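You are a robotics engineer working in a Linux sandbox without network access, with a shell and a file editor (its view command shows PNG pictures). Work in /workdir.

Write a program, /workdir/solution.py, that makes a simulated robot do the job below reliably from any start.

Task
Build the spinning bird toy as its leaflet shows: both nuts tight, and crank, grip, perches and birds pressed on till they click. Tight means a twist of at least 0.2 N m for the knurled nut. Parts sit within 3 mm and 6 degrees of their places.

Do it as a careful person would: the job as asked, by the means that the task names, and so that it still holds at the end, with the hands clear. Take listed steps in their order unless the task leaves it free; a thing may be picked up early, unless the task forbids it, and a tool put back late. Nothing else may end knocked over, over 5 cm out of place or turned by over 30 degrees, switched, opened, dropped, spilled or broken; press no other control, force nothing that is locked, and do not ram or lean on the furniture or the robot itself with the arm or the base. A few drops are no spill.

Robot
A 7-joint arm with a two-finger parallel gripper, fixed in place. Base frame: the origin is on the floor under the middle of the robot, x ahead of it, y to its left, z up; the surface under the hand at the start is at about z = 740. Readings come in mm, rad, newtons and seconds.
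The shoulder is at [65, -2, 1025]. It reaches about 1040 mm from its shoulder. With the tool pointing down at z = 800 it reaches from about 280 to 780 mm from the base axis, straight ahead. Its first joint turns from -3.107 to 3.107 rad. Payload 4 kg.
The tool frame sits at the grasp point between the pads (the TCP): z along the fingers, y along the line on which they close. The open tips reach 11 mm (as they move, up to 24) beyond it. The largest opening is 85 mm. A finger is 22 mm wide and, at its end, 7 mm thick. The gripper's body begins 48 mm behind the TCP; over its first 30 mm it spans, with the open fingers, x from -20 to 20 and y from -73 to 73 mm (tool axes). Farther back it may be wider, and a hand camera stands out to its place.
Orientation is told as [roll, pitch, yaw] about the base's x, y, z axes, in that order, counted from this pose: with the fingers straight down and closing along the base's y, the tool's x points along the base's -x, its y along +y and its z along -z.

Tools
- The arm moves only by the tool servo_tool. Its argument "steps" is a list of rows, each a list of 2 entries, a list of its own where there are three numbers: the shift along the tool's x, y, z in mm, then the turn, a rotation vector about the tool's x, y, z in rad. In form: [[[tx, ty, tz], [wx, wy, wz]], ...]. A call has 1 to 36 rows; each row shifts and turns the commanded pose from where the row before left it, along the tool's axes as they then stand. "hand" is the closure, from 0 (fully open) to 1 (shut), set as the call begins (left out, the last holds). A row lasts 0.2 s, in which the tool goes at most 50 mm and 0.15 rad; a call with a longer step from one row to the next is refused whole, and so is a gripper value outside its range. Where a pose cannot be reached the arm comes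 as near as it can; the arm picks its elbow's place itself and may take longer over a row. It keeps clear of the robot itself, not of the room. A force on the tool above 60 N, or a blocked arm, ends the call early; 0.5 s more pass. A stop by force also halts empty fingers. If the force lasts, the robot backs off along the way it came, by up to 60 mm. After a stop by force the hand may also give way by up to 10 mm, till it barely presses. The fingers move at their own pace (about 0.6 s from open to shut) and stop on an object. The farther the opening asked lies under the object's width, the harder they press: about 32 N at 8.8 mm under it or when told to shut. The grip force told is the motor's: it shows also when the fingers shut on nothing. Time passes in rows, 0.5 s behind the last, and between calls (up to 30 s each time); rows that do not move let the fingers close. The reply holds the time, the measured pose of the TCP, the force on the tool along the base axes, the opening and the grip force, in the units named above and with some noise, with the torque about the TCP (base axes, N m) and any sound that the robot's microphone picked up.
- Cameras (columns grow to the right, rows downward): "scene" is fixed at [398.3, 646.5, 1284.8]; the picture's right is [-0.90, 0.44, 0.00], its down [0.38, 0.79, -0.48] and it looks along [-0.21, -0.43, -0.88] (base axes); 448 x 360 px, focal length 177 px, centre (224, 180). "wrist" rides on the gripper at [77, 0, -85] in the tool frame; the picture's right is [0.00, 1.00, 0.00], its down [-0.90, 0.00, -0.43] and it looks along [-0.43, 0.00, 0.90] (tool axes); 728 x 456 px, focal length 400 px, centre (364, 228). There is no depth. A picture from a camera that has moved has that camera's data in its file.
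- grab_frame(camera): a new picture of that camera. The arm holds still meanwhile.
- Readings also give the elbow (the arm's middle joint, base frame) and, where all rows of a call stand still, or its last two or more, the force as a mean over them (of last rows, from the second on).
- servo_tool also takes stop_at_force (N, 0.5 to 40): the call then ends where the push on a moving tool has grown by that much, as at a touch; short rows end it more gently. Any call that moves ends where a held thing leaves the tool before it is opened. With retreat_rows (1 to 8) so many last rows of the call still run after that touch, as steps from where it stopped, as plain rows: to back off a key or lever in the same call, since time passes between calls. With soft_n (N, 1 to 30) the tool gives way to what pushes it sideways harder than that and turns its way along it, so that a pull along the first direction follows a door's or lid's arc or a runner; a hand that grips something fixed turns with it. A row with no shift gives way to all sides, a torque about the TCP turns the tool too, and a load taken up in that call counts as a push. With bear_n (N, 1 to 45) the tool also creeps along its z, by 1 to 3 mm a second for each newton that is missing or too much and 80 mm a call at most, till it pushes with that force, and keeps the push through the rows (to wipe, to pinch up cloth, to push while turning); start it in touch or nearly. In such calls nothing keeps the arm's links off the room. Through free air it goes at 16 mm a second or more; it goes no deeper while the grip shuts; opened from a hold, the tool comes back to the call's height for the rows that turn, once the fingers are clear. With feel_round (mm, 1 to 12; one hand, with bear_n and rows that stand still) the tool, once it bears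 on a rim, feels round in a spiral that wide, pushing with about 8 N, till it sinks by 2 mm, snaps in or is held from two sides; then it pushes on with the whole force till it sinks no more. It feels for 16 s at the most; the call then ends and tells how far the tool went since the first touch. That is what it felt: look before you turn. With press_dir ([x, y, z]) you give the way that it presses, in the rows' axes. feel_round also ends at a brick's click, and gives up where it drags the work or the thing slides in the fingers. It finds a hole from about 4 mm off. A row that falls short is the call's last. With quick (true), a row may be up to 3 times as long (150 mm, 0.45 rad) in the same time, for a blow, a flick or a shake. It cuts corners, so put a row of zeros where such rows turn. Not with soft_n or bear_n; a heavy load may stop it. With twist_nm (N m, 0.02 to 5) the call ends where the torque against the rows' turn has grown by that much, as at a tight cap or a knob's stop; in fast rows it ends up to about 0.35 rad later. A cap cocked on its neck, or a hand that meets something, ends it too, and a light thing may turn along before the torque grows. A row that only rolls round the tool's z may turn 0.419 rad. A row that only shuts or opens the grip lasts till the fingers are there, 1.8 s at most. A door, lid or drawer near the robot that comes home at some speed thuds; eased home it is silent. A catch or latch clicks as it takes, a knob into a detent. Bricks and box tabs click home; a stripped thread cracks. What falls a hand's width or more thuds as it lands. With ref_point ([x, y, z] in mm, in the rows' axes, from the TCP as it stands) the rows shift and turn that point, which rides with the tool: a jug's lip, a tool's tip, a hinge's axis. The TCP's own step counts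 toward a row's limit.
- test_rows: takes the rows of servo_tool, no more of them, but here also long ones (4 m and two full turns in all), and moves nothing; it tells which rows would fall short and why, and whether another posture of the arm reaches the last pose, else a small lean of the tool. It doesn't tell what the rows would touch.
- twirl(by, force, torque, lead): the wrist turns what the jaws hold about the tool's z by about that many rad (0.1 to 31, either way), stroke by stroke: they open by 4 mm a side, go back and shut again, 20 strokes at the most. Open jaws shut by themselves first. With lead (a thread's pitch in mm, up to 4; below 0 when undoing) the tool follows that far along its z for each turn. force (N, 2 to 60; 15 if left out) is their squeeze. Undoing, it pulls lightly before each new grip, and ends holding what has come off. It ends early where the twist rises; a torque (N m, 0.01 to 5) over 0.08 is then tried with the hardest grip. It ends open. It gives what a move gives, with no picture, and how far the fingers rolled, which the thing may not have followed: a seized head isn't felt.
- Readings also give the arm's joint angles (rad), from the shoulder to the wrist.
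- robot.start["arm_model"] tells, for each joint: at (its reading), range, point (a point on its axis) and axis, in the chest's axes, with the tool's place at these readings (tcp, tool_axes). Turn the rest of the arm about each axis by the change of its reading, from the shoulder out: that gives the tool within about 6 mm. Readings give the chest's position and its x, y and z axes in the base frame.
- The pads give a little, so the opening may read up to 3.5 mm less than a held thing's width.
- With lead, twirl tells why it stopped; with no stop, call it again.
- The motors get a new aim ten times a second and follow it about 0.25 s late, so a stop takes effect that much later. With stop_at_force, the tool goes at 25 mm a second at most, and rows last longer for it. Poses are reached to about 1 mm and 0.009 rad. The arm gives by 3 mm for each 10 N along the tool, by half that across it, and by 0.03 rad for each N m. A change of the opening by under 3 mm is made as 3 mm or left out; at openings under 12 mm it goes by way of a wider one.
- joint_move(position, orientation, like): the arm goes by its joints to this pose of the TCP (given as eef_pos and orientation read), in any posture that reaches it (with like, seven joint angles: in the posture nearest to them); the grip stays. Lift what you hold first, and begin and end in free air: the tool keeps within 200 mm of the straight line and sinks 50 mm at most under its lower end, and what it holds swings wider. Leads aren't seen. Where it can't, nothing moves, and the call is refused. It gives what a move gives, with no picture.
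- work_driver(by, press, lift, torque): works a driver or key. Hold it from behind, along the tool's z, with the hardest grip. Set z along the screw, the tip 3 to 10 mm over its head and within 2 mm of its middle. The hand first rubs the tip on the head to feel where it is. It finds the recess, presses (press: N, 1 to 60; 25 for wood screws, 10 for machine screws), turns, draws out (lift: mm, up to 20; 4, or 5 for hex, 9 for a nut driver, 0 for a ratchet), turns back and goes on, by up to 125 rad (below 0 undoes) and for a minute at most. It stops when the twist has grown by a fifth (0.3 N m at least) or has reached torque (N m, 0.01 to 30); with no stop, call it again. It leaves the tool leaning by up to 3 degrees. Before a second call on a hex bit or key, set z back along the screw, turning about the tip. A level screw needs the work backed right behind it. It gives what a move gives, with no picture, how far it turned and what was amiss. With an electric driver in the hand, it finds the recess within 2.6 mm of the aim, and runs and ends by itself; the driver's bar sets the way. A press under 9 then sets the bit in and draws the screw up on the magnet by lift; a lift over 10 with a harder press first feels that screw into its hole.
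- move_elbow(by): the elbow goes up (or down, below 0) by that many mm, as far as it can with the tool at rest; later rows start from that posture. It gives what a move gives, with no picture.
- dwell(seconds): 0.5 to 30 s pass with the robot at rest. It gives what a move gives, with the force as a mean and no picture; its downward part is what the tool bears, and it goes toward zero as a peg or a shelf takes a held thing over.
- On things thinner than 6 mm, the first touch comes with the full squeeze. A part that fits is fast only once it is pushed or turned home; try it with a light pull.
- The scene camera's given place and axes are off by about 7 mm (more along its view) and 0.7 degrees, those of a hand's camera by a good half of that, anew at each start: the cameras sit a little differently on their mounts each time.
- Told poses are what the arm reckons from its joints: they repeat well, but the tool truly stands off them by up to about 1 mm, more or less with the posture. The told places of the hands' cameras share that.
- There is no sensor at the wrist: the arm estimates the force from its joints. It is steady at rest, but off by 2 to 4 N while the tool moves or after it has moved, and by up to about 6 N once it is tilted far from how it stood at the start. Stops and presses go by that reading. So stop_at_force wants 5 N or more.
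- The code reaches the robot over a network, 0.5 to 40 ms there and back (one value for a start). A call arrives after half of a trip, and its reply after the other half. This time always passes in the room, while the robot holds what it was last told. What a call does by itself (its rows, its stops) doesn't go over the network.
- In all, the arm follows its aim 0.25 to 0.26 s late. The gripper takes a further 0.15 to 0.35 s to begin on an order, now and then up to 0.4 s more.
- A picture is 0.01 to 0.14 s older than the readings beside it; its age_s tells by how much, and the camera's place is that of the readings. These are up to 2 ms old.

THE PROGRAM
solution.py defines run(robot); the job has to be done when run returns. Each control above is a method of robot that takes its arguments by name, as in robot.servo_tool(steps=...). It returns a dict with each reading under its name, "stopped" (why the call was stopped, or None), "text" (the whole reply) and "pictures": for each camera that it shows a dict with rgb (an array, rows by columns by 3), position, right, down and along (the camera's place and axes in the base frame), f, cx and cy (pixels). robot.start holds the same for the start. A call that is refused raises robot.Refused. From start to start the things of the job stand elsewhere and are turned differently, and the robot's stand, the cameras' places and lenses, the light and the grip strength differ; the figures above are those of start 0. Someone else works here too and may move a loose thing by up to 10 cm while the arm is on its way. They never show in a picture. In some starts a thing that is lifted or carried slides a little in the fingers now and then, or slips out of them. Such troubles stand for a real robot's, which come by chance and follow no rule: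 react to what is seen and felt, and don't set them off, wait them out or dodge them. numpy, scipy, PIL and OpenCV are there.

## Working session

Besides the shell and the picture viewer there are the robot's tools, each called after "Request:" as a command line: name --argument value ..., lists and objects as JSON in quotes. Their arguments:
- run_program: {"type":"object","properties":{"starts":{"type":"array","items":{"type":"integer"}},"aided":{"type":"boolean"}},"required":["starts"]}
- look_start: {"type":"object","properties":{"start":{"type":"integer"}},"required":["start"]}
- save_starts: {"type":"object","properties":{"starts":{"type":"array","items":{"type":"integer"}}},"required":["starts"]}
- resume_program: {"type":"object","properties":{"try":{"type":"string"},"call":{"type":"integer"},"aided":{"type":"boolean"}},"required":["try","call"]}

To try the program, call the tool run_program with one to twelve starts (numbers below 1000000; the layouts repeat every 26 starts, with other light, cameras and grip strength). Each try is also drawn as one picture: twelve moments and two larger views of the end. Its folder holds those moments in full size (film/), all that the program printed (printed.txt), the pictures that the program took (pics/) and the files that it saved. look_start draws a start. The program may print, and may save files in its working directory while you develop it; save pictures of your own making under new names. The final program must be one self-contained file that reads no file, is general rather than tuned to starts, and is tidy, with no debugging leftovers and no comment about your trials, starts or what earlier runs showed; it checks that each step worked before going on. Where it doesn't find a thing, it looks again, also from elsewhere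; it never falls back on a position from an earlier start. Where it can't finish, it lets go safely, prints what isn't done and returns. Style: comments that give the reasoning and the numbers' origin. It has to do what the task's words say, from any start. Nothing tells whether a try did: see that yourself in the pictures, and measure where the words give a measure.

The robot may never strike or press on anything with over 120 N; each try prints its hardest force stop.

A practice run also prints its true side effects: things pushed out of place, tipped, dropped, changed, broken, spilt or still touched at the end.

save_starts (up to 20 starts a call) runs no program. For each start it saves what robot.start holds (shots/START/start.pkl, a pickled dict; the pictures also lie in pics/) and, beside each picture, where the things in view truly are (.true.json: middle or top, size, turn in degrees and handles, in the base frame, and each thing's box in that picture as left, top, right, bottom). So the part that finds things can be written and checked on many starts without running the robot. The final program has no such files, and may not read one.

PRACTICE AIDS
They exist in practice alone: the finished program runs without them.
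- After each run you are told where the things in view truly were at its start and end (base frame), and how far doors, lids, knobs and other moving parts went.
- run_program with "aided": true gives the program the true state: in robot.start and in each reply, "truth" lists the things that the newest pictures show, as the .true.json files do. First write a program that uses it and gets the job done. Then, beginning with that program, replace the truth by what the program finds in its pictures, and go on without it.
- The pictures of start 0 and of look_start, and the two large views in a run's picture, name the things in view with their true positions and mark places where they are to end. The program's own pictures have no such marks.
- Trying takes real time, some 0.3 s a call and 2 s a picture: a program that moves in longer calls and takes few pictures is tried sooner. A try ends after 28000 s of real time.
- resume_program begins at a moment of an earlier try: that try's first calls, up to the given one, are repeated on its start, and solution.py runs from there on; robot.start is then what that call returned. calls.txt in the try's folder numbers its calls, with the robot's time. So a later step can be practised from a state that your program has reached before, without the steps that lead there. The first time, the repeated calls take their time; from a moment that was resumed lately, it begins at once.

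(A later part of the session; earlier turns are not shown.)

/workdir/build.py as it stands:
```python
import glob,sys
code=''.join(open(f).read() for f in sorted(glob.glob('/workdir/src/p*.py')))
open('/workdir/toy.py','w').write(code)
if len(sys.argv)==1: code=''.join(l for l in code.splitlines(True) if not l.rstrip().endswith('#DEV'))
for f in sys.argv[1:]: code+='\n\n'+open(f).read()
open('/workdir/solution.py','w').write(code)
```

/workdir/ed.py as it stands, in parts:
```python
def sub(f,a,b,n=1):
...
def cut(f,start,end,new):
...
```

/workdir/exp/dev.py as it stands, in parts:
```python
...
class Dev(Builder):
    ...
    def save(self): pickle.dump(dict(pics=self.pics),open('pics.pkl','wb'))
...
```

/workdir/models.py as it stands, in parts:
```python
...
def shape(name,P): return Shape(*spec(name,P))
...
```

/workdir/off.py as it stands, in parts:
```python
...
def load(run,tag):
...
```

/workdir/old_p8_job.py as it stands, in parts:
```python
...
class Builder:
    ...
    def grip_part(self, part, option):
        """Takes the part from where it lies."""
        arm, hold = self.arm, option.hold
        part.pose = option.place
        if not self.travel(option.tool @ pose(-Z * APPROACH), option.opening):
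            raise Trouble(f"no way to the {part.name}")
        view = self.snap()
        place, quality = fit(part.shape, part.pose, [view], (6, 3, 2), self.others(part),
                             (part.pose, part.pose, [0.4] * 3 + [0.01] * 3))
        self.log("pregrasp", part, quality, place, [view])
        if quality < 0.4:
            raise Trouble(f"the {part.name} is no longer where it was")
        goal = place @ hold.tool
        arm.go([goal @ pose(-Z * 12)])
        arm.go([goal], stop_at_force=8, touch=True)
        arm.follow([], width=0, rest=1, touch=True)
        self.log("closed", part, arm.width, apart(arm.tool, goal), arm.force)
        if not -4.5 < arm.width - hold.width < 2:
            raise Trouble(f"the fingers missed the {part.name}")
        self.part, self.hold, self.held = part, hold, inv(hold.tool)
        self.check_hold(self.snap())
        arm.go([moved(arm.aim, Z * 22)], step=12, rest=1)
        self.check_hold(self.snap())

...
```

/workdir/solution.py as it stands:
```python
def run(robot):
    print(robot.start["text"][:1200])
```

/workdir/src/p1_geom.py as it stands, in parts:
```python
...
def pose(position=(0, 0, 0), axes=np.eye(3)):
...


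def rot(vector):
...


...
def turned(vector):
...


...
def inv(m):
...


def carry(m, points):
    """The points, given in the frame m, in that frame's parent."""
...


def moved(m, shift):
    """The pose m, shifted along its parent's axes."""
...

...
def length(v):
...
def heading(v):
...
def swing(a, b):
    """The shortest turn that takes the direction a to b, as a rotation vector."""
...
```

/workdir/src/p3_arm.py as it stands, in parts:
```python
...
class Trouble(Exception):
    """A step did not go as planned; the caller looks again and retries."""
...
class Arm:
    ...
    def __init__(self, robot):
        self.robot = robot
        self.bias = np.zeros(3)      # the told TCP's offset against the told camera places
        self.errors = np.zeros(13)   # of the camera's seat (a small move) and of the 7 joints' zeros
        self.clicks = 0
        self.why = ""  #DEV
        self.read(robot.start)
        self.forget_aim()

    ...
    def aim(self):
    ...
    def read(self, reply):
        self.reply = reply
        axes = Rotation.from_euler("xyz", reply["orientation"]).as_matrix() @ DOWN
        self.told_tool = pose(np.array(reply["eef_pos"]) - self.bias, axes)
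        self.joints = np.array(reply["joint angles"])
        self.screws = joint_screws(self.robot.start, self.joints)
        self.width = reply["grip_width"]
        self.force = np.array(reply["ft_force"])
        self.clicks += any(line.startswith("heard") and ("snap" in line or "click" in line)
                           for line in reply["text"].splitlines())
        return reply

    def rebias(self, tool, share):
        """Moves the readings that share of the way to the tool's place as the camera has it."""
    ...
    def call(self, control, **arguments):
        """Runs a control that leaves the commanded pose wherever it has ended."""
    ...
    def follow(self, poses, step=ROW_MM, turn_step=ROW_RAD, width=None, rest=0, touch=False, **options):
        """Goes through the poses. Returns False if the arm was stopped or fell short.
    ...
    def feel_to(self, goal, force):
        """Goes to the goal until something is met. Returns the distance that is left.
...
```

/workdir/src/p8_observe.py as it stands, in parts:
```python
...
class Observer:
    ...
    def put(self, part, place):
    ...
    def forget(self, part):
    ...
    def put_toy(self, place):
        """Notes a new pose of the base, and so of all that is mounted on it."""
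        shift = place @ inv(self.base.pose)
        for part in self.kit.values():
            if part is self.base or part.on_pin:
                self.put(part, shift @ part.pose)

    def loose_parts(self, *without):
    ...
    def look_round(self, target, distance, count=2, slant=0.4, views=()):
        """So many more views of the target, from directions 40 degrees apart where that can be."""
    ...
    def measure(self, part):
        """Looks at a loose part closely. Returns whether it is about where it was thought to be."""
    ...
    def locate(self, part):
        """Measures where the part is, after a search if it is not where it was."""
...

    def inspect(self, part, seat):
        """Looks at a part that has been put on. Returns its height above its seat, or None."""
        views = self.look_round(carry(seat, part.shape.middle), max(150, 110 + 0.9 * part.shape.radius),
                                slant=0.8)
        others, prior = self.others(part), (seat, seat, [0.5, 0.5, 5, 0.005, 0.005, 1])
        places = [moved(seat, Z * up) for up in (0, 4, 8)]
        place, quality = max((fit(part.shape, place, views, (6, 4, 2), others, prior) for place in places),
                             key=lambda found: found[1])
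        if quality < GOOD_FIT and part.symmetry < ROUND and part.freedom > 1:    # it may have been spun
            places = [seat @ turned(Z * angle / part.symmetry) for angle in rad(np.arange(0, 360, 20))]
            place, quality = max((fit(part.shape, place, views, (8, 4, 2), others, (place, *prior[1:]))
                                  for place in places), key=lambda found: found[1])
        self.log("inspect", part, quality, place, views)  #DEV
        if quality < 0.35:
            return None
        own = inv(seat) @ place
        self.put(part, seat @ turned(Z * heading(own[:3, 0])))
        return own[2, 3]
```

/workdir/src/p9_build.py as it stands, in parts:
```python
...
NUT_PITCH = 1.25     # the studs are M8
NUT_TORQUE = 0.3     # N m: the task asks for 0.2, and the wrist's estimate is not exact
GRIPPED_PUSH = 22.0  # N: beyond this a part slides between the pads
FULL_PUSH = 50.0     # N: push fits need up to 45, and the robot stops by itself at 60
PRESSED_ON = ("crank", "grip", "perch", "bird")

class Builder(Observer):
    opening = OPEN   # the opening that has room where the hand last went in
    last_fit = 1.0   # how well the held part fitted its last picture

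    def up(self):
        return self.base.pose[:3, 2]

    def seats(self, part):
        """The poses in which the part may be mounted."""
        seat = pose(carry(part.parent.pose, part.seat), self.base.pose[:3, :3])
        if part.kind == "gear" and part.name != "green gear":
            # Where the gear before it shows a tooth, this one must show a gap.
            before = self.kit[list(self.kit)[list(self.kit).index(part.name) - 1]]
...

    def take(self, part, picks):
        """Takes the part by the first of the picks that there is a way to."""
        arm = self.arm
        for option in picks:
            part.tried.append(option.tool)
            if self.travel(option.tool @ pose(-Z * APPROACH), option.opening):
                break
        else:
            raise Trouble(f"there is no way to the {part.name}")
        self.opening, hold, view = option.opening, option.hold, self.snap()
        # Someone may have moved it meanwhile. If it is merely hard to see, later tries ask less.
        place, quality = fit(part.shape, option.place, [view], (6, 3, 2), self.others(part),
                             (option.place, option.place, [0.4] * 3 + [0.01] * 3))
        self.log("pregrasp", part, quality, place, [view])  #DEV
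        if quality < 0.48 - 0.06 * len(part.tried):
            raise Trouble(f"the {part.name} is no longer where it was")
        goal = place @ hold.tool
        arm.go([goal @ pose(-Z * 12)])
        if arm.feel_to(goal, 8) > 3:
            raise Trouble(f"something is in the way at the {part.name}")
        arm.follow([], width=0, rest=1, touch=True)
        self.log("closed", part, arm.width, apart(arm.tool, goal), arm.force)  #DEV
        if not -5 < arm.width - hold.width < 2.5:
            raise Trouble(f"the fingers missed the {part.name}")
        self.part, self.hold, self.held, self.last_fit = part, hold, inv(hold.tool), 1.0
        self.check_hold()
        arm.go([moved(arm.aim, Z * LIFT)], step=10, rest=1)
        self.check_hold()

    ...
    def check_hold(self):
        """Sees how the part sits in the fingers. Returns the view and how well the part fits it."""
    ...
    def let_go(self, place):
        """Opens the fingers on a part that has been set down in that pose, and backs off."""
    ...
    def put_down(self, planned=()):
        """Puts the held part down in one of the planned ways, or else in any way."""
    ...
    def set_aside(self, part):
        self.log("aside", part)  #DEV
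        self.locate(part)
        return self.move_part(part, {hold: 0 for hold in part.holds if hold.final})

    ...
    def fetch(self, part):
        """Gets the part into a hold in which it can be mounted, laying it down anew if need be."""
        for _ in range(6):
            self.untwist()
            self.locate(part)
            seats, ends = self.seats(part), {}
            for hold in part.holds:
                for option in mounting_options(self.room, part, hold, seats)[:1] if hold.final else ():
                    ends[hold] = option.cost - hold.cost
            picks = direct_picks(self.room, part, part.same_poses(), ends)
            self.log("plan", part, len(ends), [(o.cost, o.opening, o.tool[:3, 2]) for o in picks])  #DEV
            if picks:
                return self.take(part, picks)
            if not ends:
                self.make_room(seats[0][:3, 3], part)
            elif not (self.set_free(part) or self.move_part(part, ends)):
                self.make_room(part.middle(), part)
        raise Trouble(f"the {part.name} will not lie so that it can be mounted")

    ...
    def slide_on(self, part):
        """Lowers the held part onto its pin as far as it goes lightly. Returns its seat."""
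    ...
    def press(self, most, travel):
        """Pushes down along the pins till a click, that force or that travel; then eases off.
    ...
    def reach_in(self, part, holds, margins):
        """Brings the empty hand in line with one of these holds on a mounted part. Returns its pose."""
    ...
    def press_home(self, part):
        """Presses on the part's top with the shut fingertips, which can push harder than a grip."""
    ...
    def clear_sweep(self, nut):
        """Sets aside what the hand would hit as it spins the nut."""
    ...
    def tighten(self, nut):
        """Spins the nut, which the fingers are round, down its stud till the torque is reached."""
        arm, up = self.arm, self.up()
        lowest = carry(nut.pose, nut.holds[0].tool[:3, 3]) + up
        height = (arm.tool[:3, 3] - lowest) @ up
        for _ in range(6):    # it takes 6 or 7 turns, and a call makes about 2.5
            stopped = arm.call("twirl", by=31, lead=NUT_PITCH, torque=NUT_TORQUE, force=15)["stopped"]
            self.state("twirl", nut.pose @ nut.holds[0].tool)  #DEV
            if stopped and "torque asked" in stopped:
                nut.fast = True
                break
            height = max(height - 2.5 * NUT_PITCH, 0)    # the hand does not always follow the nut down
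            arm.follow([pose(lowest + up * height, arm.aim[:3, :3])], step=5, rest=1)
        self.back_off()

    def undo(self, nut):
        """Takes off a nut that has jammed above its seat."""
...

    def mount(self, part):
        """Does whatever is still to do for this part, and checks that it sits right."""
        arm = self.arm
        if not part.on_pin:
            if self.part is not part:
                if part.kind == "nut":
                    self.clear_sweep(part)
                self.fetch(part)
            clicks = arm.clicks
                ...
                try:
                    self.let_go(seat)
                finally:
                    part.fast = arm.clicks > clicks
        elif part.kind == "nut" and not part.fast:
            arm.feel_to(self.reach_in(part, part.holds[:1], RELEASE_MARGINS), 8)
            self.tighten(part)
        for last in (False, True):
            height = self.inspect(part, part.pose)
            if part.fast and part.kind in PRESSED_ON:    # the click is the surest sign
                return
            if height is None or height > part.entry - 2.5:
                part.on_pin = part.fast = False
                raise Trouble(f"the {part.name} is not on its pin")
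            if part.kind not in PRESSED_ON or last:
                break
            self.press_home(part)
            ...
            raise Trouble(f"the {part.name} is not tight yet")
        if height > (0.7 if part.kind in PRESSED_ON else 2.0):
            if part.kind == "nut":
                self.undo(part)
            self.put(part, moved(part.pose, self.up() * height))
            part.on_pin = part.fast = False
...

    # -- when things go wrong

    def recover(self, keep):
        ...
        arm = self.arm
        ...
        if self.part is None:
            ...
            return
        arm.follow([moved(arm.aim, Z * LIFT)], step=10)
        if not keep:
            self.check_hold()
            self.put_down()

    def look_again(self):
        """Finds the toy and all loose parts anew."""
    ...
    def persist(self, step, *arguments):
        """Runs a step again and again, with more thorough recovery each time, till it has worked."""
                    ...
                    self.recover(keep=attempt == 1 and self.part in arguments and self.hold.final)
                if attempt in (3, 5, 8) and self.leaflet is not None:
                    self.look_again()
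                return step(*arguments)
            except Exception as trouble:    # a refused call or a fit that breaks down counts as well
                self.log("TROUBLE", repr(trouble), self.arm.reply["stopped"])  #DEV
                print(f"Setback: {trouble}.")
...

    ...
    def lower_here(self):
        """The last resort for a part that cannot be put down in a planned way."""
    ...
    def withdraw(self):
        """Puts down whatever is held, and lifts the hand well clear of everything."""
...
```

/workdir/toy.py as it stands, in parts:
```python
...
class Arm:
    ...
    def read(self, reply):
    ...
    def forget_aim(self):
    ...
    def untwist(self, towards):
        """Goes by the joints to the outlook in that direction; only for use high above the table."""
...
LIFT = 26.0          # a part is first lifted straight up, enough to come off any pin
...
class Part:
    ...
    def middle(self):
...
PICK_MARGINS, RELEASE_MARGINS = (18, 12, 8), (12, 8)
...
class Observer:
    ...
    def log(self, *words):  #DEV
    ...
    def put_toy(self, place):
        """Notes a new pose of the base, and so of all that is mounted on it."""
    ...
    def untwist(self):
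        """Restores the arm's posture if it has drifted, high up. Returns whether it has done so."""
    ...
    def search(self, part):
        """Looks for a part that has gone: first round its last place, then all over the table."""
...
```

View /workdir/v/s.png

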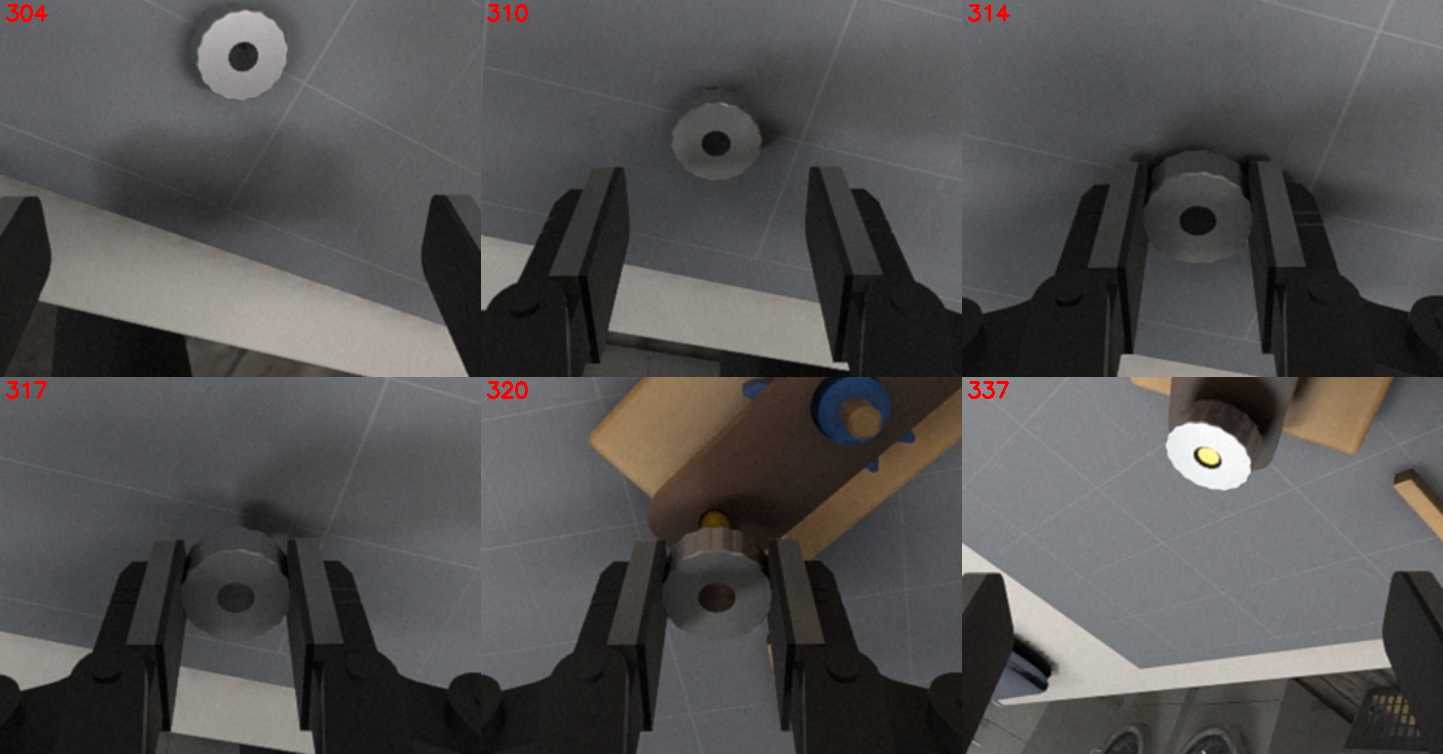

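```bash
cd /workdir && cat > /tmp/e.py <<'EOF'
from ed import *
B,O,A='src/p9_build.py','src/p8_observe.py','src/p3_arm.py'
sub(O,'''        shift = place @ inv(self.base.pose)
        for part in self.kit.values():
            if part is self.base or part.on_pin:
                self.put(part, shift @ part.pose)
''','''        turn = place[:3, :3] @ self.base.pose[:3, :3].T
        self.put(self.base, place)
        for part in self.kit.values():
            if part.on_pin:
                self.put(part, pose(carry(part.parent.pose, part.seat), turn @ part.pose[:3, :3]))
''')
sub(A,'''        self.clicks = 0
''','''        self.clicks = self.jolts = 0     # clicks heard, and stops at the robot's own force limit
''')
sub(A,'''        return reply

    def rebias''','''        self.jolts += "passed its limit" in (reply.get("stopped") or "")
        return reply

    def rebias''')
sub(B,'''PRESSED_ON = (''','''THREAD_START = 7.0   # the right way up, a nut meets its thread this far above its seat
SEATED = 2.0         # the task allows 3 mm, and the pictures give a height to about 1 mm
PRESSED_ON = (''')
sub(B,'''    last_fit = 1.0   # how well the held part fitted its last picture
''','''    last_fit = 1.0   # how well the held part fitted its last picture
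    jolts = 0        # the arm's count of them when the held part was taken
''')
sub(B,'''    def take(self, part, picks):
        """Takes the part by the first of the picks that there is a way to."""
        arm = self.arm
''','''    def check_loose(self, part):
        """Makes sure that what is about to be lifted is not fast on the toy, which would come along."""
        if part.kind not in ("nut", *PRESSED_ON) or part.pose[2, 3] < self.room.board[2, 3] + 35:
            return    # the lowest of these seats lies 43 mm above the board
        self.locate(self.base)
        centre = Z * part.shape.middle[2]    # on the axis, and the same whichever way up it was seen
        for owner in self.kit.values():
            if owner.shape is part.shape and (owner.parent is self.base or owner.parent.on_pin):
                seat = self.seats(owner)[0]
                own = inv(seat) @ part.pose
                off = carry(own, centre) - centre
                if length(off[:2]) < 5 and off[2] < (THREAD_START - NUT_PITCH if part.kind == "nut" else SEATED):
                    if owner is part:
                        self.put(part, seat @ turned(Z * heading(own[:3, 0])))
                        part.on_pin = True
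                    else:
                        part.duds.append(part.middle())
                        self.forget(part)
                    raise Trouble(f"what was taken for a loose part is the mounted {owner.name}")

    def take(self, part, picks):
        """Takes the part by the first of the picks that there is a way to."""
        arm = self.arm
        self.check_loose(part)
''')
sub(B,'''        self.part, self.hold, self.held, self.last_fit = part, hold, inv(hold.tool), 1.0
''','''        self.part, self.hold, self.held = part, hold, inv(hold.tool)
        self.last_fit, self.jolts = 1.0, arm.jolts
''')
sub(B,'''            stopped = arm.call("twirl", by=31, lead=NUT_PITCH, torque=NUT_TORQUE, force=15)["stopped"]
''','''            # Off the stud's axis, the hand would drag the toy about as it turns.
            upright = rot(swing(arm.aim[:3, 2], -up)) @ arm.aim[:3, :3]
            arm.follow([pose(lowest + up * height, upright)], step=5, rest=1, touch=True)
            stopped = arm.call("twirl", by=31, lead=NUT_PITCH, torque=NUT_TORQUE, force=15)["stopped"]
''')
sub(B,'''            arm.follow([pose(lowest + up * height, arm.aim[:3, :3])], step=5, rest=1)
''','')
cut(B,'    def mount(self, part):','    # -- when things go wrong','''    def put_on(self, part):
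        """Fetches the part, sets it on its pin, and screws or presses it down as far as the grip can."""
        arm = self.arm
        if self.part is not part:
            if part.kind == "nut":
                self.clear_sweep(part)
            self.fetch(part)
        clicks = arm.clicks
        seat = self.slide_on(part)
        if part.kind == "nut":
            if self.height(seat) < THREAD_START - 4:
                raise Trouble(f"the {part.name} has found no thread")
            self.put(part, seat)
            self.part, part.on_pin = None, True
            return self.tighten(part)
        if part.kind in PRESSED_ON and arm.clicks == clicks:
            self.press(GRIPPED_PUSH, self.height(seat) + 2.5)
        part.on_pin = True
        try:
            self.let_go(seat)
        finally:
            part.fast = arm.clicks > clicks

    def mount(self, part):
        """Does whatever is still to do for this part, and checks that it sits right."""
        if not part.on_pin:
            self.put_on(part)
        elif part.kind == "nut" and not part.fast:
            self.arm.feel_to(self.reach_in(part, part.holds[:1], RELEASE_MARGINS), 8)
            self.tighten(part)
        for last in (False, False, True):
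            height = self.inspect(part, part.pose)
            if part.fast and part.kind in PRESSED_ON:    # the click is the surest sign
                return
            if height is None or height > SEATED:    # it also looks like that if the toy has been pushed
                self.locate(self.base)
                height = self.inspect(part, part.pose, 3)
            if height is None or height > part.entry - 2.5:
                part.on_pin = part.fast = False
                raise Trouble(f"the {part.name} is not on its pin")
            if part.kind not in PRESSED_ON or last:
                break
            self.press_home(part)
        if part.kind == "nut" and not part.fast:
            raise Trouble(f"the {part.name} is not tight yet")
        if height > SEATED:
            if part.kind == "nut":
                self.undo(part)
                height = THREAD_START
            self.put(part, moved(part.pose, self.up() * height))
            part.on_pin = part.fast = False
            raise Trouble(f"the {part.name} sits too high")

''')
sub(O,'''    def inspect(self, part, seat):
        """Looks at a part that has been put on. Returns its height above its seat, or None."""
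        views = self.look_round(carry(seat, part.shape.middle), max(150, 110 + 0.9 * part.shape.radius),
                                slant=0.8)
''','''    def inspect(self, part, count=2):
        """Takes so many views of a part that has been put on. Returns its height above its seat, or None."""
        seat = part.pose
        views = self.look_round(part.middle(), max(150, 110 + 0.9 * part.shape.radius), count, 0.8)
''')
sub(B,'self.inspect(part, part.pose)','self.inspect(part)')
sub(B,'self.inspect(part, part.pose, 3)','self.inspect(part, 3)')
sub(B,'''            return
        arm.follow([moved(arm.aim, Z * LIFT)], step=10)
        if not keep:
            self.check_hold()
            self.put_down()
''','''        elif arm.jolts > self.jolts + 1:    # the part is caught on something: carrying on would do harm
            self.lower_here()
        else:
            arm.follow([moved(arm.aim, Z * LIFT)], step=10)
            if not keep:
                self.check_hold()
                self.put_down()
''')
sub(B,'''                if attempt in (3, 5, 8) and self.leaflet is not None:
                    self.look_again()
''','''                if attempt in (3, 5, 8) and self.leaflet is not None:
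                    self.look_again()
                elif attempt and self.leaflet is not None and self.part is None:
                    self.measure(self.base)    # the mishap may have pushed the toy
''')
EOF
PYTHONPATH=. python3 /tmp/e.py && python3 build.py && python3 lint.py; awk 'length>110{print FILENAME": "FNR}' solution.py; cat ed.py; grep -n "def swing" -A8 src/p1_geom.py
```

```text
unread attrs set()
undefined set()
solution.py: 2067
def sub(f,a,b,n=1):
    f='/workdir/src/'+f if '/' not in f else f
    s=open(f).read(); assert s.count(a)>=1,(f,a); open(f,'w').write(s.replace(a,b) if n==0 else s.replace(a,b,n))
def cut(f,start,end,new):
    f='/workdir/src/'+f if '/' not in f else f
    s=open(f).read(); i=s.index(start); j=s.index(end,i) if end else len(s); open(f,'w').write(s[:i]+new+s[j:])
96:def swing(a, b):
97-    """The shortest turn that takes the direction a to b, as a rotation vector."""
98-    axis = np.cross(a, b)
99-    if length(axis) < 1e-9:
100-        axis = np.cross(a, X if abs(unit(a)[0]) < 0.9 else Y)
101-    return unit(axis) * angle_between(a, b)
102-
103-
104-def even_directions(step):
```

```bash
cd /workdir && cat > /tmp/e.py <<'EOF'
from ed import *
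B='src/p9_build.py'
sub(B,'''                if length(off[:2]) < 5 and off[2] < (THREAD_START - NUT_PITCH if part.kind == "nut" else SEATED):
''','''                if length(off[:2]) < 5 and off[2] < free_from:
''')
sub(B,'''        centre = Z * part.shape.middle[2] ''','''        free_from = THREAD_START - NUT_PITCH if part.kind == "nut" else SEATED
        centre = Z * part.shape.middle[2] ''')
EOF
PYTHONPATH=. python3 /tmp/e.py
cat > exp/e4.py <<'EOF'
def run(robot):
    b=Dev(robot); real=sys.stdout; sys.stdout=open('log.txt','w')
    c=pickle.load(open('/workdir/runs/026_start323/ck_crank.pkl','rb'))
    for n,v in c['parts'].items(): b.kit[n].pose,b.kit[n].on_pin,b.kit[n].fast=v
    b.room.board,b.room.clouds,b.leaflet=c['room']; b.arm.errors=c['m']; b.arm.bias=c['arm'][2]; b.arm.read(robot.start); b.arm.forget_aim()
    nut=b.kit['second nut']; old=b.base.pose
    print('--- a: stale base'); b.persist(b.mount,nut); print(nut.on_pin,nut.fast)
    print('--- b: thought loose'); nut.on_pin=nut.fast=False; b.put_toy(old); b.persist(b.mount,nut); print(nut.on_pin,nut.fast)
    print('--- c: twin'); nut.on_pin=nut.fast=False; b.put(nut,b.kit['first nut'].pose); b.persist(b.mount,nut); print(nut.on_pin,nut.fast)
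    cr=b.kit['crank']; b.persist(b.mount,cr); print(cr.on_pin,cr.fast)
    print('--- d: crank thought loose'); cr.on_pin=cr.fast=False; b.persist(b.mount,cr); print(cr.on_pin,cr.fast)
    b.withdraw(); b.save(); sys.stdout.flush(); sys.stdout=real
EOF
python3 build.py exp/dev.py exp/e4.py
```

```text
(no output)
```

Request:
resume_program --try "025_start323" --call 295

```text
start 323: the program ran to its end; ended at 1367 s after 446 calls; force stops 0; side effects: none; picture: runs/029_start323/film.png
truly, at the start (base frame, mm): toy base middle [513.0, 417.0, 778.0], turned 168.0 degrees; green gear middle [232.0, 432.0, 768.0], turned 168.0 degrees; red gear middle [330.0, 762.0, 763.0], turned 68.0 degrees; yellow gear middle [206.0, 646.0, 768.0], turned 85.0 degrees; blue gear middle [294.0, 568.0, 768.0], turned -44.0 degrees; gear bridge middle [395.0, 291.0, 761.0], turned -47.0 degrees; knurled nut middle [438.0, 671.0, 747.0], turned 83.0 degrees; knurled nut middle [331.0, 483.0, 757.0], turned 10.0 degrees; green crank middle [399.0, 155.0, 754.0], turned -122.0 degrees; crank grip middle [748.0, 48.0, 758.0], turned 93.0 degrees; red perch middle [681.0, 272.0, 805.0], turned -47.0 degrees; red bird middle [546.0, 46.0, 759.0], turned 46.0 degrees; yellow perch middle [627.0, 221.0, 787.0], turned -47.0 degrees; yellow bird middle [762.0, 215.0, 759.0], turned -88.0 degrees; blue bird middle [720.0, 101.0, 759.0], turned 150.0 degrees; grey work board middle [457.0, 349.0, 751.0], turned -47.0 degrees
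truly, at the end (base frame, mm): toy base middle [509.0, 416.0, 778.0], turned 170.0 degrees; green gear middle [586.0, 402.0, 790.0], turned 147.0 degrees; red gear middle [531.0, 412.0, 790.0], turned 34.0 degrees; yellow gear middle [483.0, 421.0, 790.0], turned -9.0 degrees; blue gear middle [435.0, 430.0, 790.0], turned -117.0 degrees; gear bridge middle [510.0, 416.0, 789.0], turned 170.0 degrees; knurled nut middle [385.0, 439.0, 800.0], turned 76.0 degrees; knurled nut middle [633.0, 393.0, 800.0], turned 35.0 degrees; green crank middle [595.0, 412.0, 815.0], turned 50.0 degrees; crank grip middle [748.0, 48.0, 758.0], turned 93.0 degrees; red perch middle [191.0, 485.0, 758.0], turned 135.0 degrees; red bird middle [546.0, 45.0, 759.0], turned 46.0 degrees; yellow perch middle [627.0, 221.0, 787.0], turned -47.0 degrees; yellow bird middle [762.0, 215.0, 759.0], turned -88.0 degrees; blue perch middle [587.0, -20.0, 757.0], turned -6.0 degrees; blue bird middle [720.0, 101.0, 759.0], turned 150.0 degrees
```

```bash
cd /workdir && cut -c1-230 $(ls -d runs/* | tail -1)/log.txt
```

```text
--- a: stale base
742 inspect second nut q0.18 at [390 444 800] d [0.2 0.2 0.2] [-0.  0. -3.] tilt 0.3 pics [0, 1] 
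750 measure base q0.80 at [509 417 778] d [-3.4 -0.7  0.3] [-0.6  0.2  2. ] tilt 0.3 pics [2, 3, 4] 
759 inspect second nut q0.79 at [385 439 800] d [-0.4  0.1 -0.1] [ 0.  -0.  -7.7] tilt 0.3 pics [5, 6, 7] 
True True
--- b: thought loose
759 untwist [-0.09  0.92 -0.92  2.17  0.1  -0.1  -0.28]
765 untwisted True [ 0.79 -0.1  -0.11  2.05 -0.04  0.49  0.04]
770 measure second nut q0.82 at [385 439 800] d [-0.3  0.3 -0.1] [ 0.2 -0.1 -0.4] tilt 0.1 pics [8, 9] 
770 plan second nut 2 [(1.4, 43.6, [-0.0, 0.0, -1.0])]
783 measure base q0.79 at [509 416 778] d [-3.5 -1.2  0.4] [-0.1  0.1  1.9] tilt 0.2 pics [10, 11, 12] 
783 TROUBLE Trouble('what was taken for a loose part is the mounted second nut') None
Setback: what was taken for a loose part is the mounted second nut.
793 measure base q0.80 at [509 416 778] d [-0.2  0.2 -0.3] [-0.2 -0.   0. ] tilt 0.1 pics [13, 14, 15] 
813 twirl pos [-0.3  0.1 -0.9] F [-1.  -1.8 -2.7] w 36.0 the twist at the wrist rose to the torque asked for ['fingers rolled: 0.0', 'strokes: 2']
820 inspect second nut q0.76 at [385 439 800] d [0.1 0.4 0. ] [-0.   0.   0.3] tilt 0.1 pics [16, 17] 
True True
--- c: twin
825 measure second nut q0.74 at [633 394 800] d [ 0.1 -0.2 -0.1] [ 1.   0.3 12.3] tilt 1.0 pics [18, 19] 
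825 plan second nut 2 []
825 awkward second nut 494 False
825 aside red perch
861 measure red perch q0.92 at [681 273 805] d [ 0.2 -0.5  0.1] [-0.2 -0.2  4.3] tilt 0.3 pics [20, 21] 
874 pregrasp red perch q0.89 at [681 273 805] d [ 0.4  0.3 -0. ] [ -0.5   0.2 165. ] tilt 0.4 pics [22] 
877 closed red perch 14.8 [0.45 0.  ] [-0.8 -1.9 -7.5]
877 hold red perch q0.93 at [681 274 805] d [-1.1 -0.7  1.6] [ 0.3 -1.2 -0.5] tilt 1.3 pics [23] 
879 hold red perch q0.90 at [681 273 830] d [-0.2 -0.   0.2] [ 0.  -0.2 -0. ] tilt 1.4 pics [24] 
888 hold red perch q0.94 at [193 480 777] d [ 0.3 -0.  -1.4] [ 0.   0.8 -0. ] tilt 90.8 pics [25] 
892 untwist [ 1.43  0.62 -0.26  2.22  1.7   0.54 -2.46]
897 untwisted True [ 1.28 -0.1  -0.06  2.05 -0.04  0.49  0.04]
903 measure second nut q0.74 at [633 394 800] d [0.2 0.3 0.2] [3.2 0.1 4.4] tilt 3.2 pics [26, 27] 
903 plan second nut 2 []
903 awkward second nut 494 False
903 TROUBLE Trouble('there is no room to work with the second nut') None
Setback: there is no room to work with the second nut.
943 measure base q0.79 at [509 416 778] d [ 0.3 -0.1  0.3] [ 0.6 -0.   0.1] tilt 0.6 pics [28, 29, 30] 
950 measure second nut q0.80 at [633 394 800] d [-0.1 -0.  -0.1] [ 0.4 -1.7 -0.2] tilt 1.8 pics [31, 32] 
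950 plan second nut 2 []
950 awkward second nut 494 False
950 TROUBLE Trouble('there is no room to work with the second nut') None
Setback: there is no room to work with the second nut.
989 measure base q0.83 at [509 416 777] d [-0.1  0.1 -0.7] [ 0.2 -0.1 -0. ] tilt 0.9 pics [33, 34, 35] 
994 measure second nut q0.80 at [633 394 800] d [ 0.1 -0.1  0.3] [-0.2 -0.3 -2.4] tilt 0.3 pics [36, 37] 
994 plan second nut 2 []
994 awkward second nut 494 False
994 TROUBLE Trouble('there is no room to work with the second nut') None
Setback: there is no room to work with the second nut.
1033 measure base q0.84 at [509 416 778] d [-0.  -0.2  0.7] [-0.4 -0.   0. ] tilt 0.5 pics [38, 39, 40] 
1057 candidate crank q0.87 at [399 154 754] d [0. 0. 0.] [0. 0. 0.] tilt 89.0 pics [44, 45, 46] 
1057 candidate blue perch q0.87 at [589 -20 759] d [0. 0. 0.] [0. 0. 0.] tilt 92.2 pics [41, 42] 
1057 candidate yellow perch q0.70 at [626 221 787] d [0. 0. 0.] [0. 0. 0.] tilt 0.3 pics [43, 44, 42] 
1057 candidate red perch q0.92 at [192 485 758] d [0. 0. 0.] [0. 0. 0.] tilt 90.0 pics [48, 47, 46] 
1057 candidate blue bird q0.74 at [717 103 760] d [0. 0. 0.] [0. 0. 0.] tilt 86.1 pics [41, 42] 
1057 candidate yellow bird q0.70 at [762 212 759] d [0. 0. 0.] [0. 0. 0.] tilt 85.9 pics [42, 41, 43] 
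1057 candidate red bird q0.73 at [549  48 758] d [0. 0. 0.] [0. 0. 0.] tilt 86.2 pics [43, 42] 
1057 candidate grip q0.77 at [749  48 758] d [0. 0. 0.] [0. 0. 0.] tilt 90.0 pics [41, 42] 
1057 candidate second nut q0.75 at [385 438 800] d [0. 0. 0.] [0. 0. 0.] tilt 5.6 pics [47, 46, 45] 
1078 measure second nut q0.81 at [385 439 800] d [0.  1.  0.1] [ 5.2 -0.6  4.3] tilt 0.4 pics [50, 51] 
1078 plan second nut 2 [(1.4, 43.6, [-0.0, 0.0, -1.0])]
1093 measure base q0.85 at [509 416 778] d [0.  0.1 0.2] [-0.4  0.1 -0. ] tilt 0.1 pics [52, 53, 54] 
1093 TROUBLE Trouble('what was taken for a loose part is the mounted second nut') None
Setback: what was taken for a loose part is the mounted second nut.
1105 measure base q0.83 at [509 417 778] d [-0.3  0.4 -0. ] [-0.2 -0.1  0. ] tilt 0.2 pics [55, 56, 57] 
1123 twirl pos [-0.1  0.   0.2] F [ 0.1 -1.6 -1.3] w 37.2 the twist at the wrist rose to the torque asked for ['fingers rolled: 0.035', 'strokes: 2']
1130 inspect second nut q0.77 at [385 439 800] d [-0.   0.2  0.1] [ 0.   0.  -2.4] tilt 0.1 pics [58, 59] 
True True
1135 measure crank q0.79 at [397 154 753] d [-1.3 -0.1 -0.6] [ 1.5 -0.7  0.3] tilt 88.9 pics [60, 61] 
1135 plan crank 36 []
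1169 pregrasp crank q0.82 at [397 154 754] d [-0.1 -0.  -0.1] [-0.2 -0.2 -0.2] tilt 89.2 pics [62] 
1173 closed crank 21.1 [0.43 0.  ] [-1.8 -1.2 -1.8]
1173 hold crank q0.83 at [397 153 754] d [ 0.  -0.1  0.2] [0.3 1.4 0.7] tilt 89.5 pics [63] 
1174 hold crank q0.93 at [397 154 780] d [-0.1  0.   0.2] [ 0.1  0.6 -0.1] tilt 89.7 pics [64] 
1178 hold crank q0.89 at [400 237 779] d [-0.1 -0.   0.1] [ 0.  -0.  -0.1] tilt 90.1 pics [65] 
1186 measure crank q0.88 at [399 236 758] d [-0.6 -0.6 -0.6] [-0.1  0.1  0.4] tilt 89.8 pics [66, 67] 
1186 plan crank 36 [(1.5, 62, [-0.08, 0.7, -0.71])]
1220 pregrasp crank q0.84 at [400 236 758] d [ 0.3 -0.2 -0.2] [ 0.  -0.   0.2] tilt 90.0 pics [68] 
1224 closed crank 43.9 [0.39 0.  ] [ 0.8 -0.3 -4.4]
1224 hold crank q0.79 at [400 235 758] d [-0.2 -0.   0.1] [-0.  -0.1 -0.2] tilt 90.1 pics [69] 
1226 hold crank q0.75 at [400 236 784] d [0.3 0.1 0.2] [-0.4  1.2  0.1] tilt 91.3 pics [70] 
1232 hold crank q0.80 at [594 413 832] d [-0.9 -0.   0.1] [ 0.1 -2.6 -0.2] tilt 2.9 pics [71] 
1232 parent green gear q0.63 at [585 403 791] d [ 0.1 -0.2  0. ] [0.  0.  0.2] tilt 0.1 pics [71] 
1235 down pos [ 0.6 -0.1  0.3] F [ 0.6 -1.9  2.4] w 43.9  []
1236 press pos [ 0.   0.1 -0.1] F [ 0.8 -2.1  5.3] w 43.9  []
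1237 press pos [ 0.1  0.1 -0.1] F [ 0.4 -2.9  8.2] w 43.9  []
1238 press pos [ 0.2  0.4 -0.2] F [-0.1 -3.  10.5] w 43.9  []
1239 press pos [ 0.4  1.  -0.6] F [-0.7 -1.9 13.6] w 43.9  []
1240 press pos [ 0.3  0.7 -1.9] F [-1.4 -2.4 15.5] w 43.9  ['heard: snap']
1249 inspect crank q0.76 at [594 413 814] d [ 0.3 -0.  -1. ] [ 0.  -0.   0.3] tilt 0.2 pics [72, 73] 
True True
--- d: crank thought loose
1253 measure crank q0.69 at [594 412 814] d [ 0.8 -0.3 -1.5] [ 0.3 -1.8 -0.1] tilt 1.9 pics [74, 75] 
1253 plan crank 36 [(1.3, 36.2, [-0.0, -0.0, -1.0])]
1290 measure base q0.83 at [509 416 778] d [ 0.3 -0.3 -0.5] [0.1 0.1 0. ] tilt 0.1 pics [76, 77, 78] 
1290 TROUBLE Trouble('what was taken for a loose part is the mounted crank') None
Setback: what was taken for a loose part is the mounted crank.
1300 measure base q0.82 at [509 416 778] d [0.1 0.  0.4] [-0. -0. -0.] tilt 0.1 pics [79, 80, 81] 
1307 inspect crank q0.78 at [594 413 814] d [ 0.1  0.  -1. ] [ 0.  -0.   0.6] tilt 0.1 pics [82, 83] 
1315 top pos [-0.3  0.1 -0.3] F [ 1.2 -1.5  1.8] w 0.0  []
1316 press pos [ 0.3  0.3 -0.1] F [ 0.1 -2.2  5. ] w 0.0  []
1317 press pos [ 0.6  0.8 -0.7] F [ 0.  -1.6  6.9] w 0.0  []
1318 press pos [ 0.9  1.2 -0.8] F [-0.7 -1.3 10. ] w 0.0  []
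1319 press pos [ 0.5  0.6 -0.7] F [-0.2 -1.3 12.3] w 0.0  []
1320 press pos [ 0.6  0.9 -0.8] F [-0.9 -0.6 13.7] w 0.0  []
1321 press pos [ 1.   1.6 -0.5] F [-1.3  0.8 16.8] w 0.0  []
1322 press pos [ 1.1  1.5 -0.6] F [-1.3  1.2 19.3] w 0.0  []
1323 press pos [ 0.4  0.9 -0.8] F [-0.7  1.4 21.9] w 0.0  []
1324 press pos [ 0.5  0.9 -0.9] F [-1.3  0.9 25.2] w 0.0  []
1325 press pos [ 0.7  1.2 -1. ] F [-1.5  1.3 27.4] w 0.0  []
1326 press pos [ 1.1  1.3 -1.2] F [-2.1  2.6 31.7] w 0.0  []
1326 press pos [ 1.3  1.4 -1.3] F [-2.7  2.3 34.2] w 0.0  []
1327 press pos [ 0.7  0.8 -1.2] F [-1.9  4.2 37. ] w 0.0  []
1328 press pos [ 0.9  1.2 -1.3] F [-1.5  4.5 38.4] w 0.0  []
1337 inspect crank q0.74 at [594 412 814] d [ 0.3 -0.7 -1. ] [ 0.  -0.  -0.3] tilt 0.1 pics [84, 85] 
1343 top pos [-0.1  0.5 -0.5] F [-1.7 -4.6  1.7] w 0.0  ['stops so far: 1']
1344 press pos [ 0.2  0.1 -0.1] F [-0.6 -3.2  4.5] w 0.0  ['stops so far: 1']
1345 press pos [ 0.8  0.6 -0.2] F [-1.8 -3.4  6.5] w 0.0  ['stops so far: 1']
1346 press pos [ 0.6  0.7 -0.3] F [-1.3 -3.3  8.7] w 0.0  ['stops so far: 1']
1347 press pos [ 0.6  1.1 -0.4] F [-1.2 -2.6 12.9] w 0.0  ['stops so far: 1']
1348 press pos [ 0.6  1.  -0.5] F [-1.1 -3.4 15.4] w 0.0  ['stops so far: 1']
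1349 press pos [ 0.7  1.  -0.5] F [-0.5 -1.4 16.7] w 0.0  ['stops so far: 1']
1350 press pos [ 0.7  1.1 -0.6] F [-0.2 -0.6 20.9] w 0.0  ['stops so far: 1']
1351 press pos [ 0.9  1.5 -0.7] F [-0.2 -0.4 22.2] w 0.0  ['stops so far: 1']
1352 press pos [ 0.8  1.5 -0.8] F [-0.6 -0.1 24.7] w 0.0  ['stops so far: 1']
1353 press pos [ 0.9  1.9 -0.9] F [-0.6  1.6 28.8] w 0.0  ['stops so far: 1']
1354 press pos [ 0.7  1.5 -0.9] F [-0.7  1.  30.2] w 0.0  ['stops so far: 1']
1354 press pos [ 0.7  1.2 -0.7] F [-0.3  2.3 33.5] w 0.0  ['stops so far: 1']
1356 press pos [ 0.8  1.4 -0.8] F [-0.2  3.  35.9] w 0.0  ['stops so far: 1']
1356 press pos [ 1.   1.4 -0.9] F [-0.6  3.2 39. ] w 0.0  ['stops so far: 1']
1365 inspect crank q0.77 at [594 412 814] d [ 0.3 -0.6 -0.9] [ 0.  -0.   0.2] tilt 0.1 pics [86, 87] 
True False
```

```bash
cd /workdir && python3 - <<'EOF'
import re,glob,collections,numpy as np
H=collections.defaultdict(list)
for f in glob.glob('/workdir/runs/0[12]*/log.txt'):
    L=open(f).read().splitlines(); cur=None
    for i,l in enumerate(L):
        if l.startswith('CHECKPOINT'): cur=l.split()[-4] if len(l.split())>4 else None
        if 'heard: snap' in l and ' press ' in l:
            m=re.search(r'F \[(.*?)\]',L[i-1]); n=re.search(r'F \[(.*?)\]',l)
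            if m: H[cur].append(max(float(m[1].split()[2]),float(n[1].split()[2])))
for k,v in H.items(): print(k,len(v),np.percentile(v,[0,10,50,90,100]).round(1))
EOF
grep -h "stops so far" runs/0[12]*/log.txt | grep -v "^13[345]" | cut -c1-200 | head -5; grep -n "13[23][0-9]\.[0-9] s" runs/029_start323/calls.txt | head -20
```

```text
crank 35 [ 8.8  9.8 13.3 20.5 22. ]
grip 32 [ 6.  11.7 17.6 21.4 22.8]
perch 95 [ 8.2  9.6 15.4 21.5 24.9]
bird 89 [ 5.6  9.5 14.4 19.8 23. ]
None 1 [15.5 15.5 15.5 15.5 15.5]
689:689 1320.8 s servo_tool
690:690 1321.8 s servo_tool
691:691 1322.7 s servo_tool
692:692 1323.7 s servo_tool
693:693 1324.6 s servo_tool
694:694 1325.5 s servo_tool
695:695 1326.5 s servo_tool
696:696 1327.4 s servo_tool
697:697 1328.3 s servo_tool
698:698 1329.7 s servo_tool
699:699 1330.5 s servo_tool
700:700 1331.6 s servo_tool
701:701 1331.7 s test_rows
702:702 1331.7 s test_rows
703:703 1333.2 s servo_tool
704:704 1333.3 s grab_frame
705:705 1333.5 s test_rows
706:706 1333.5 s test_rows
707:707 1337.2 s servo_tool
708:708 1337.3 s grab_frame
```

```bash
cd /workdir && cat > /tmp/e.py <<'EOF'
from ed import *
B='src/p9_build.py'
sub(B,'''    def check_loose(self, part):
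        """Makes sure that what is about to be lifted is not fast on the toy, which would come along."""
''','''    def locate_loose(self, part):
        """Locates a part that is to be lifted. It must not be fast on the toy, which would come along."""
        self.locate(part)
''')
sub(B,'''        self.check_loose(part)
''','')
sub(B,'''        self.log("aside", part)  #DEV
        self.locate(part)
''','''        self.log("aside", part)  #DEV
        self.locate_loose(part)
''')
sub(B,'''            self.untwist()
            self.locate(part)
''','''            self.untwist()
            self.locate_loose(part)
''')
EOF
PYTHONPATH=. python3 /tmp/e.py && python3 build.py && python3 lint.py; awk 'length>110{print FILENAME": "FNR}' solution.py; grep -n "locate_loose\|check_loose" solution.py; cp solution.py bak/solution_030.py; cp -r src bak/src_030
```

```text
unread attrs set()
undefined set()
2056:    def locate_loose(self, part):
2189:        self.locate_loose(part)
2216:            self.locate_loose(part)
```

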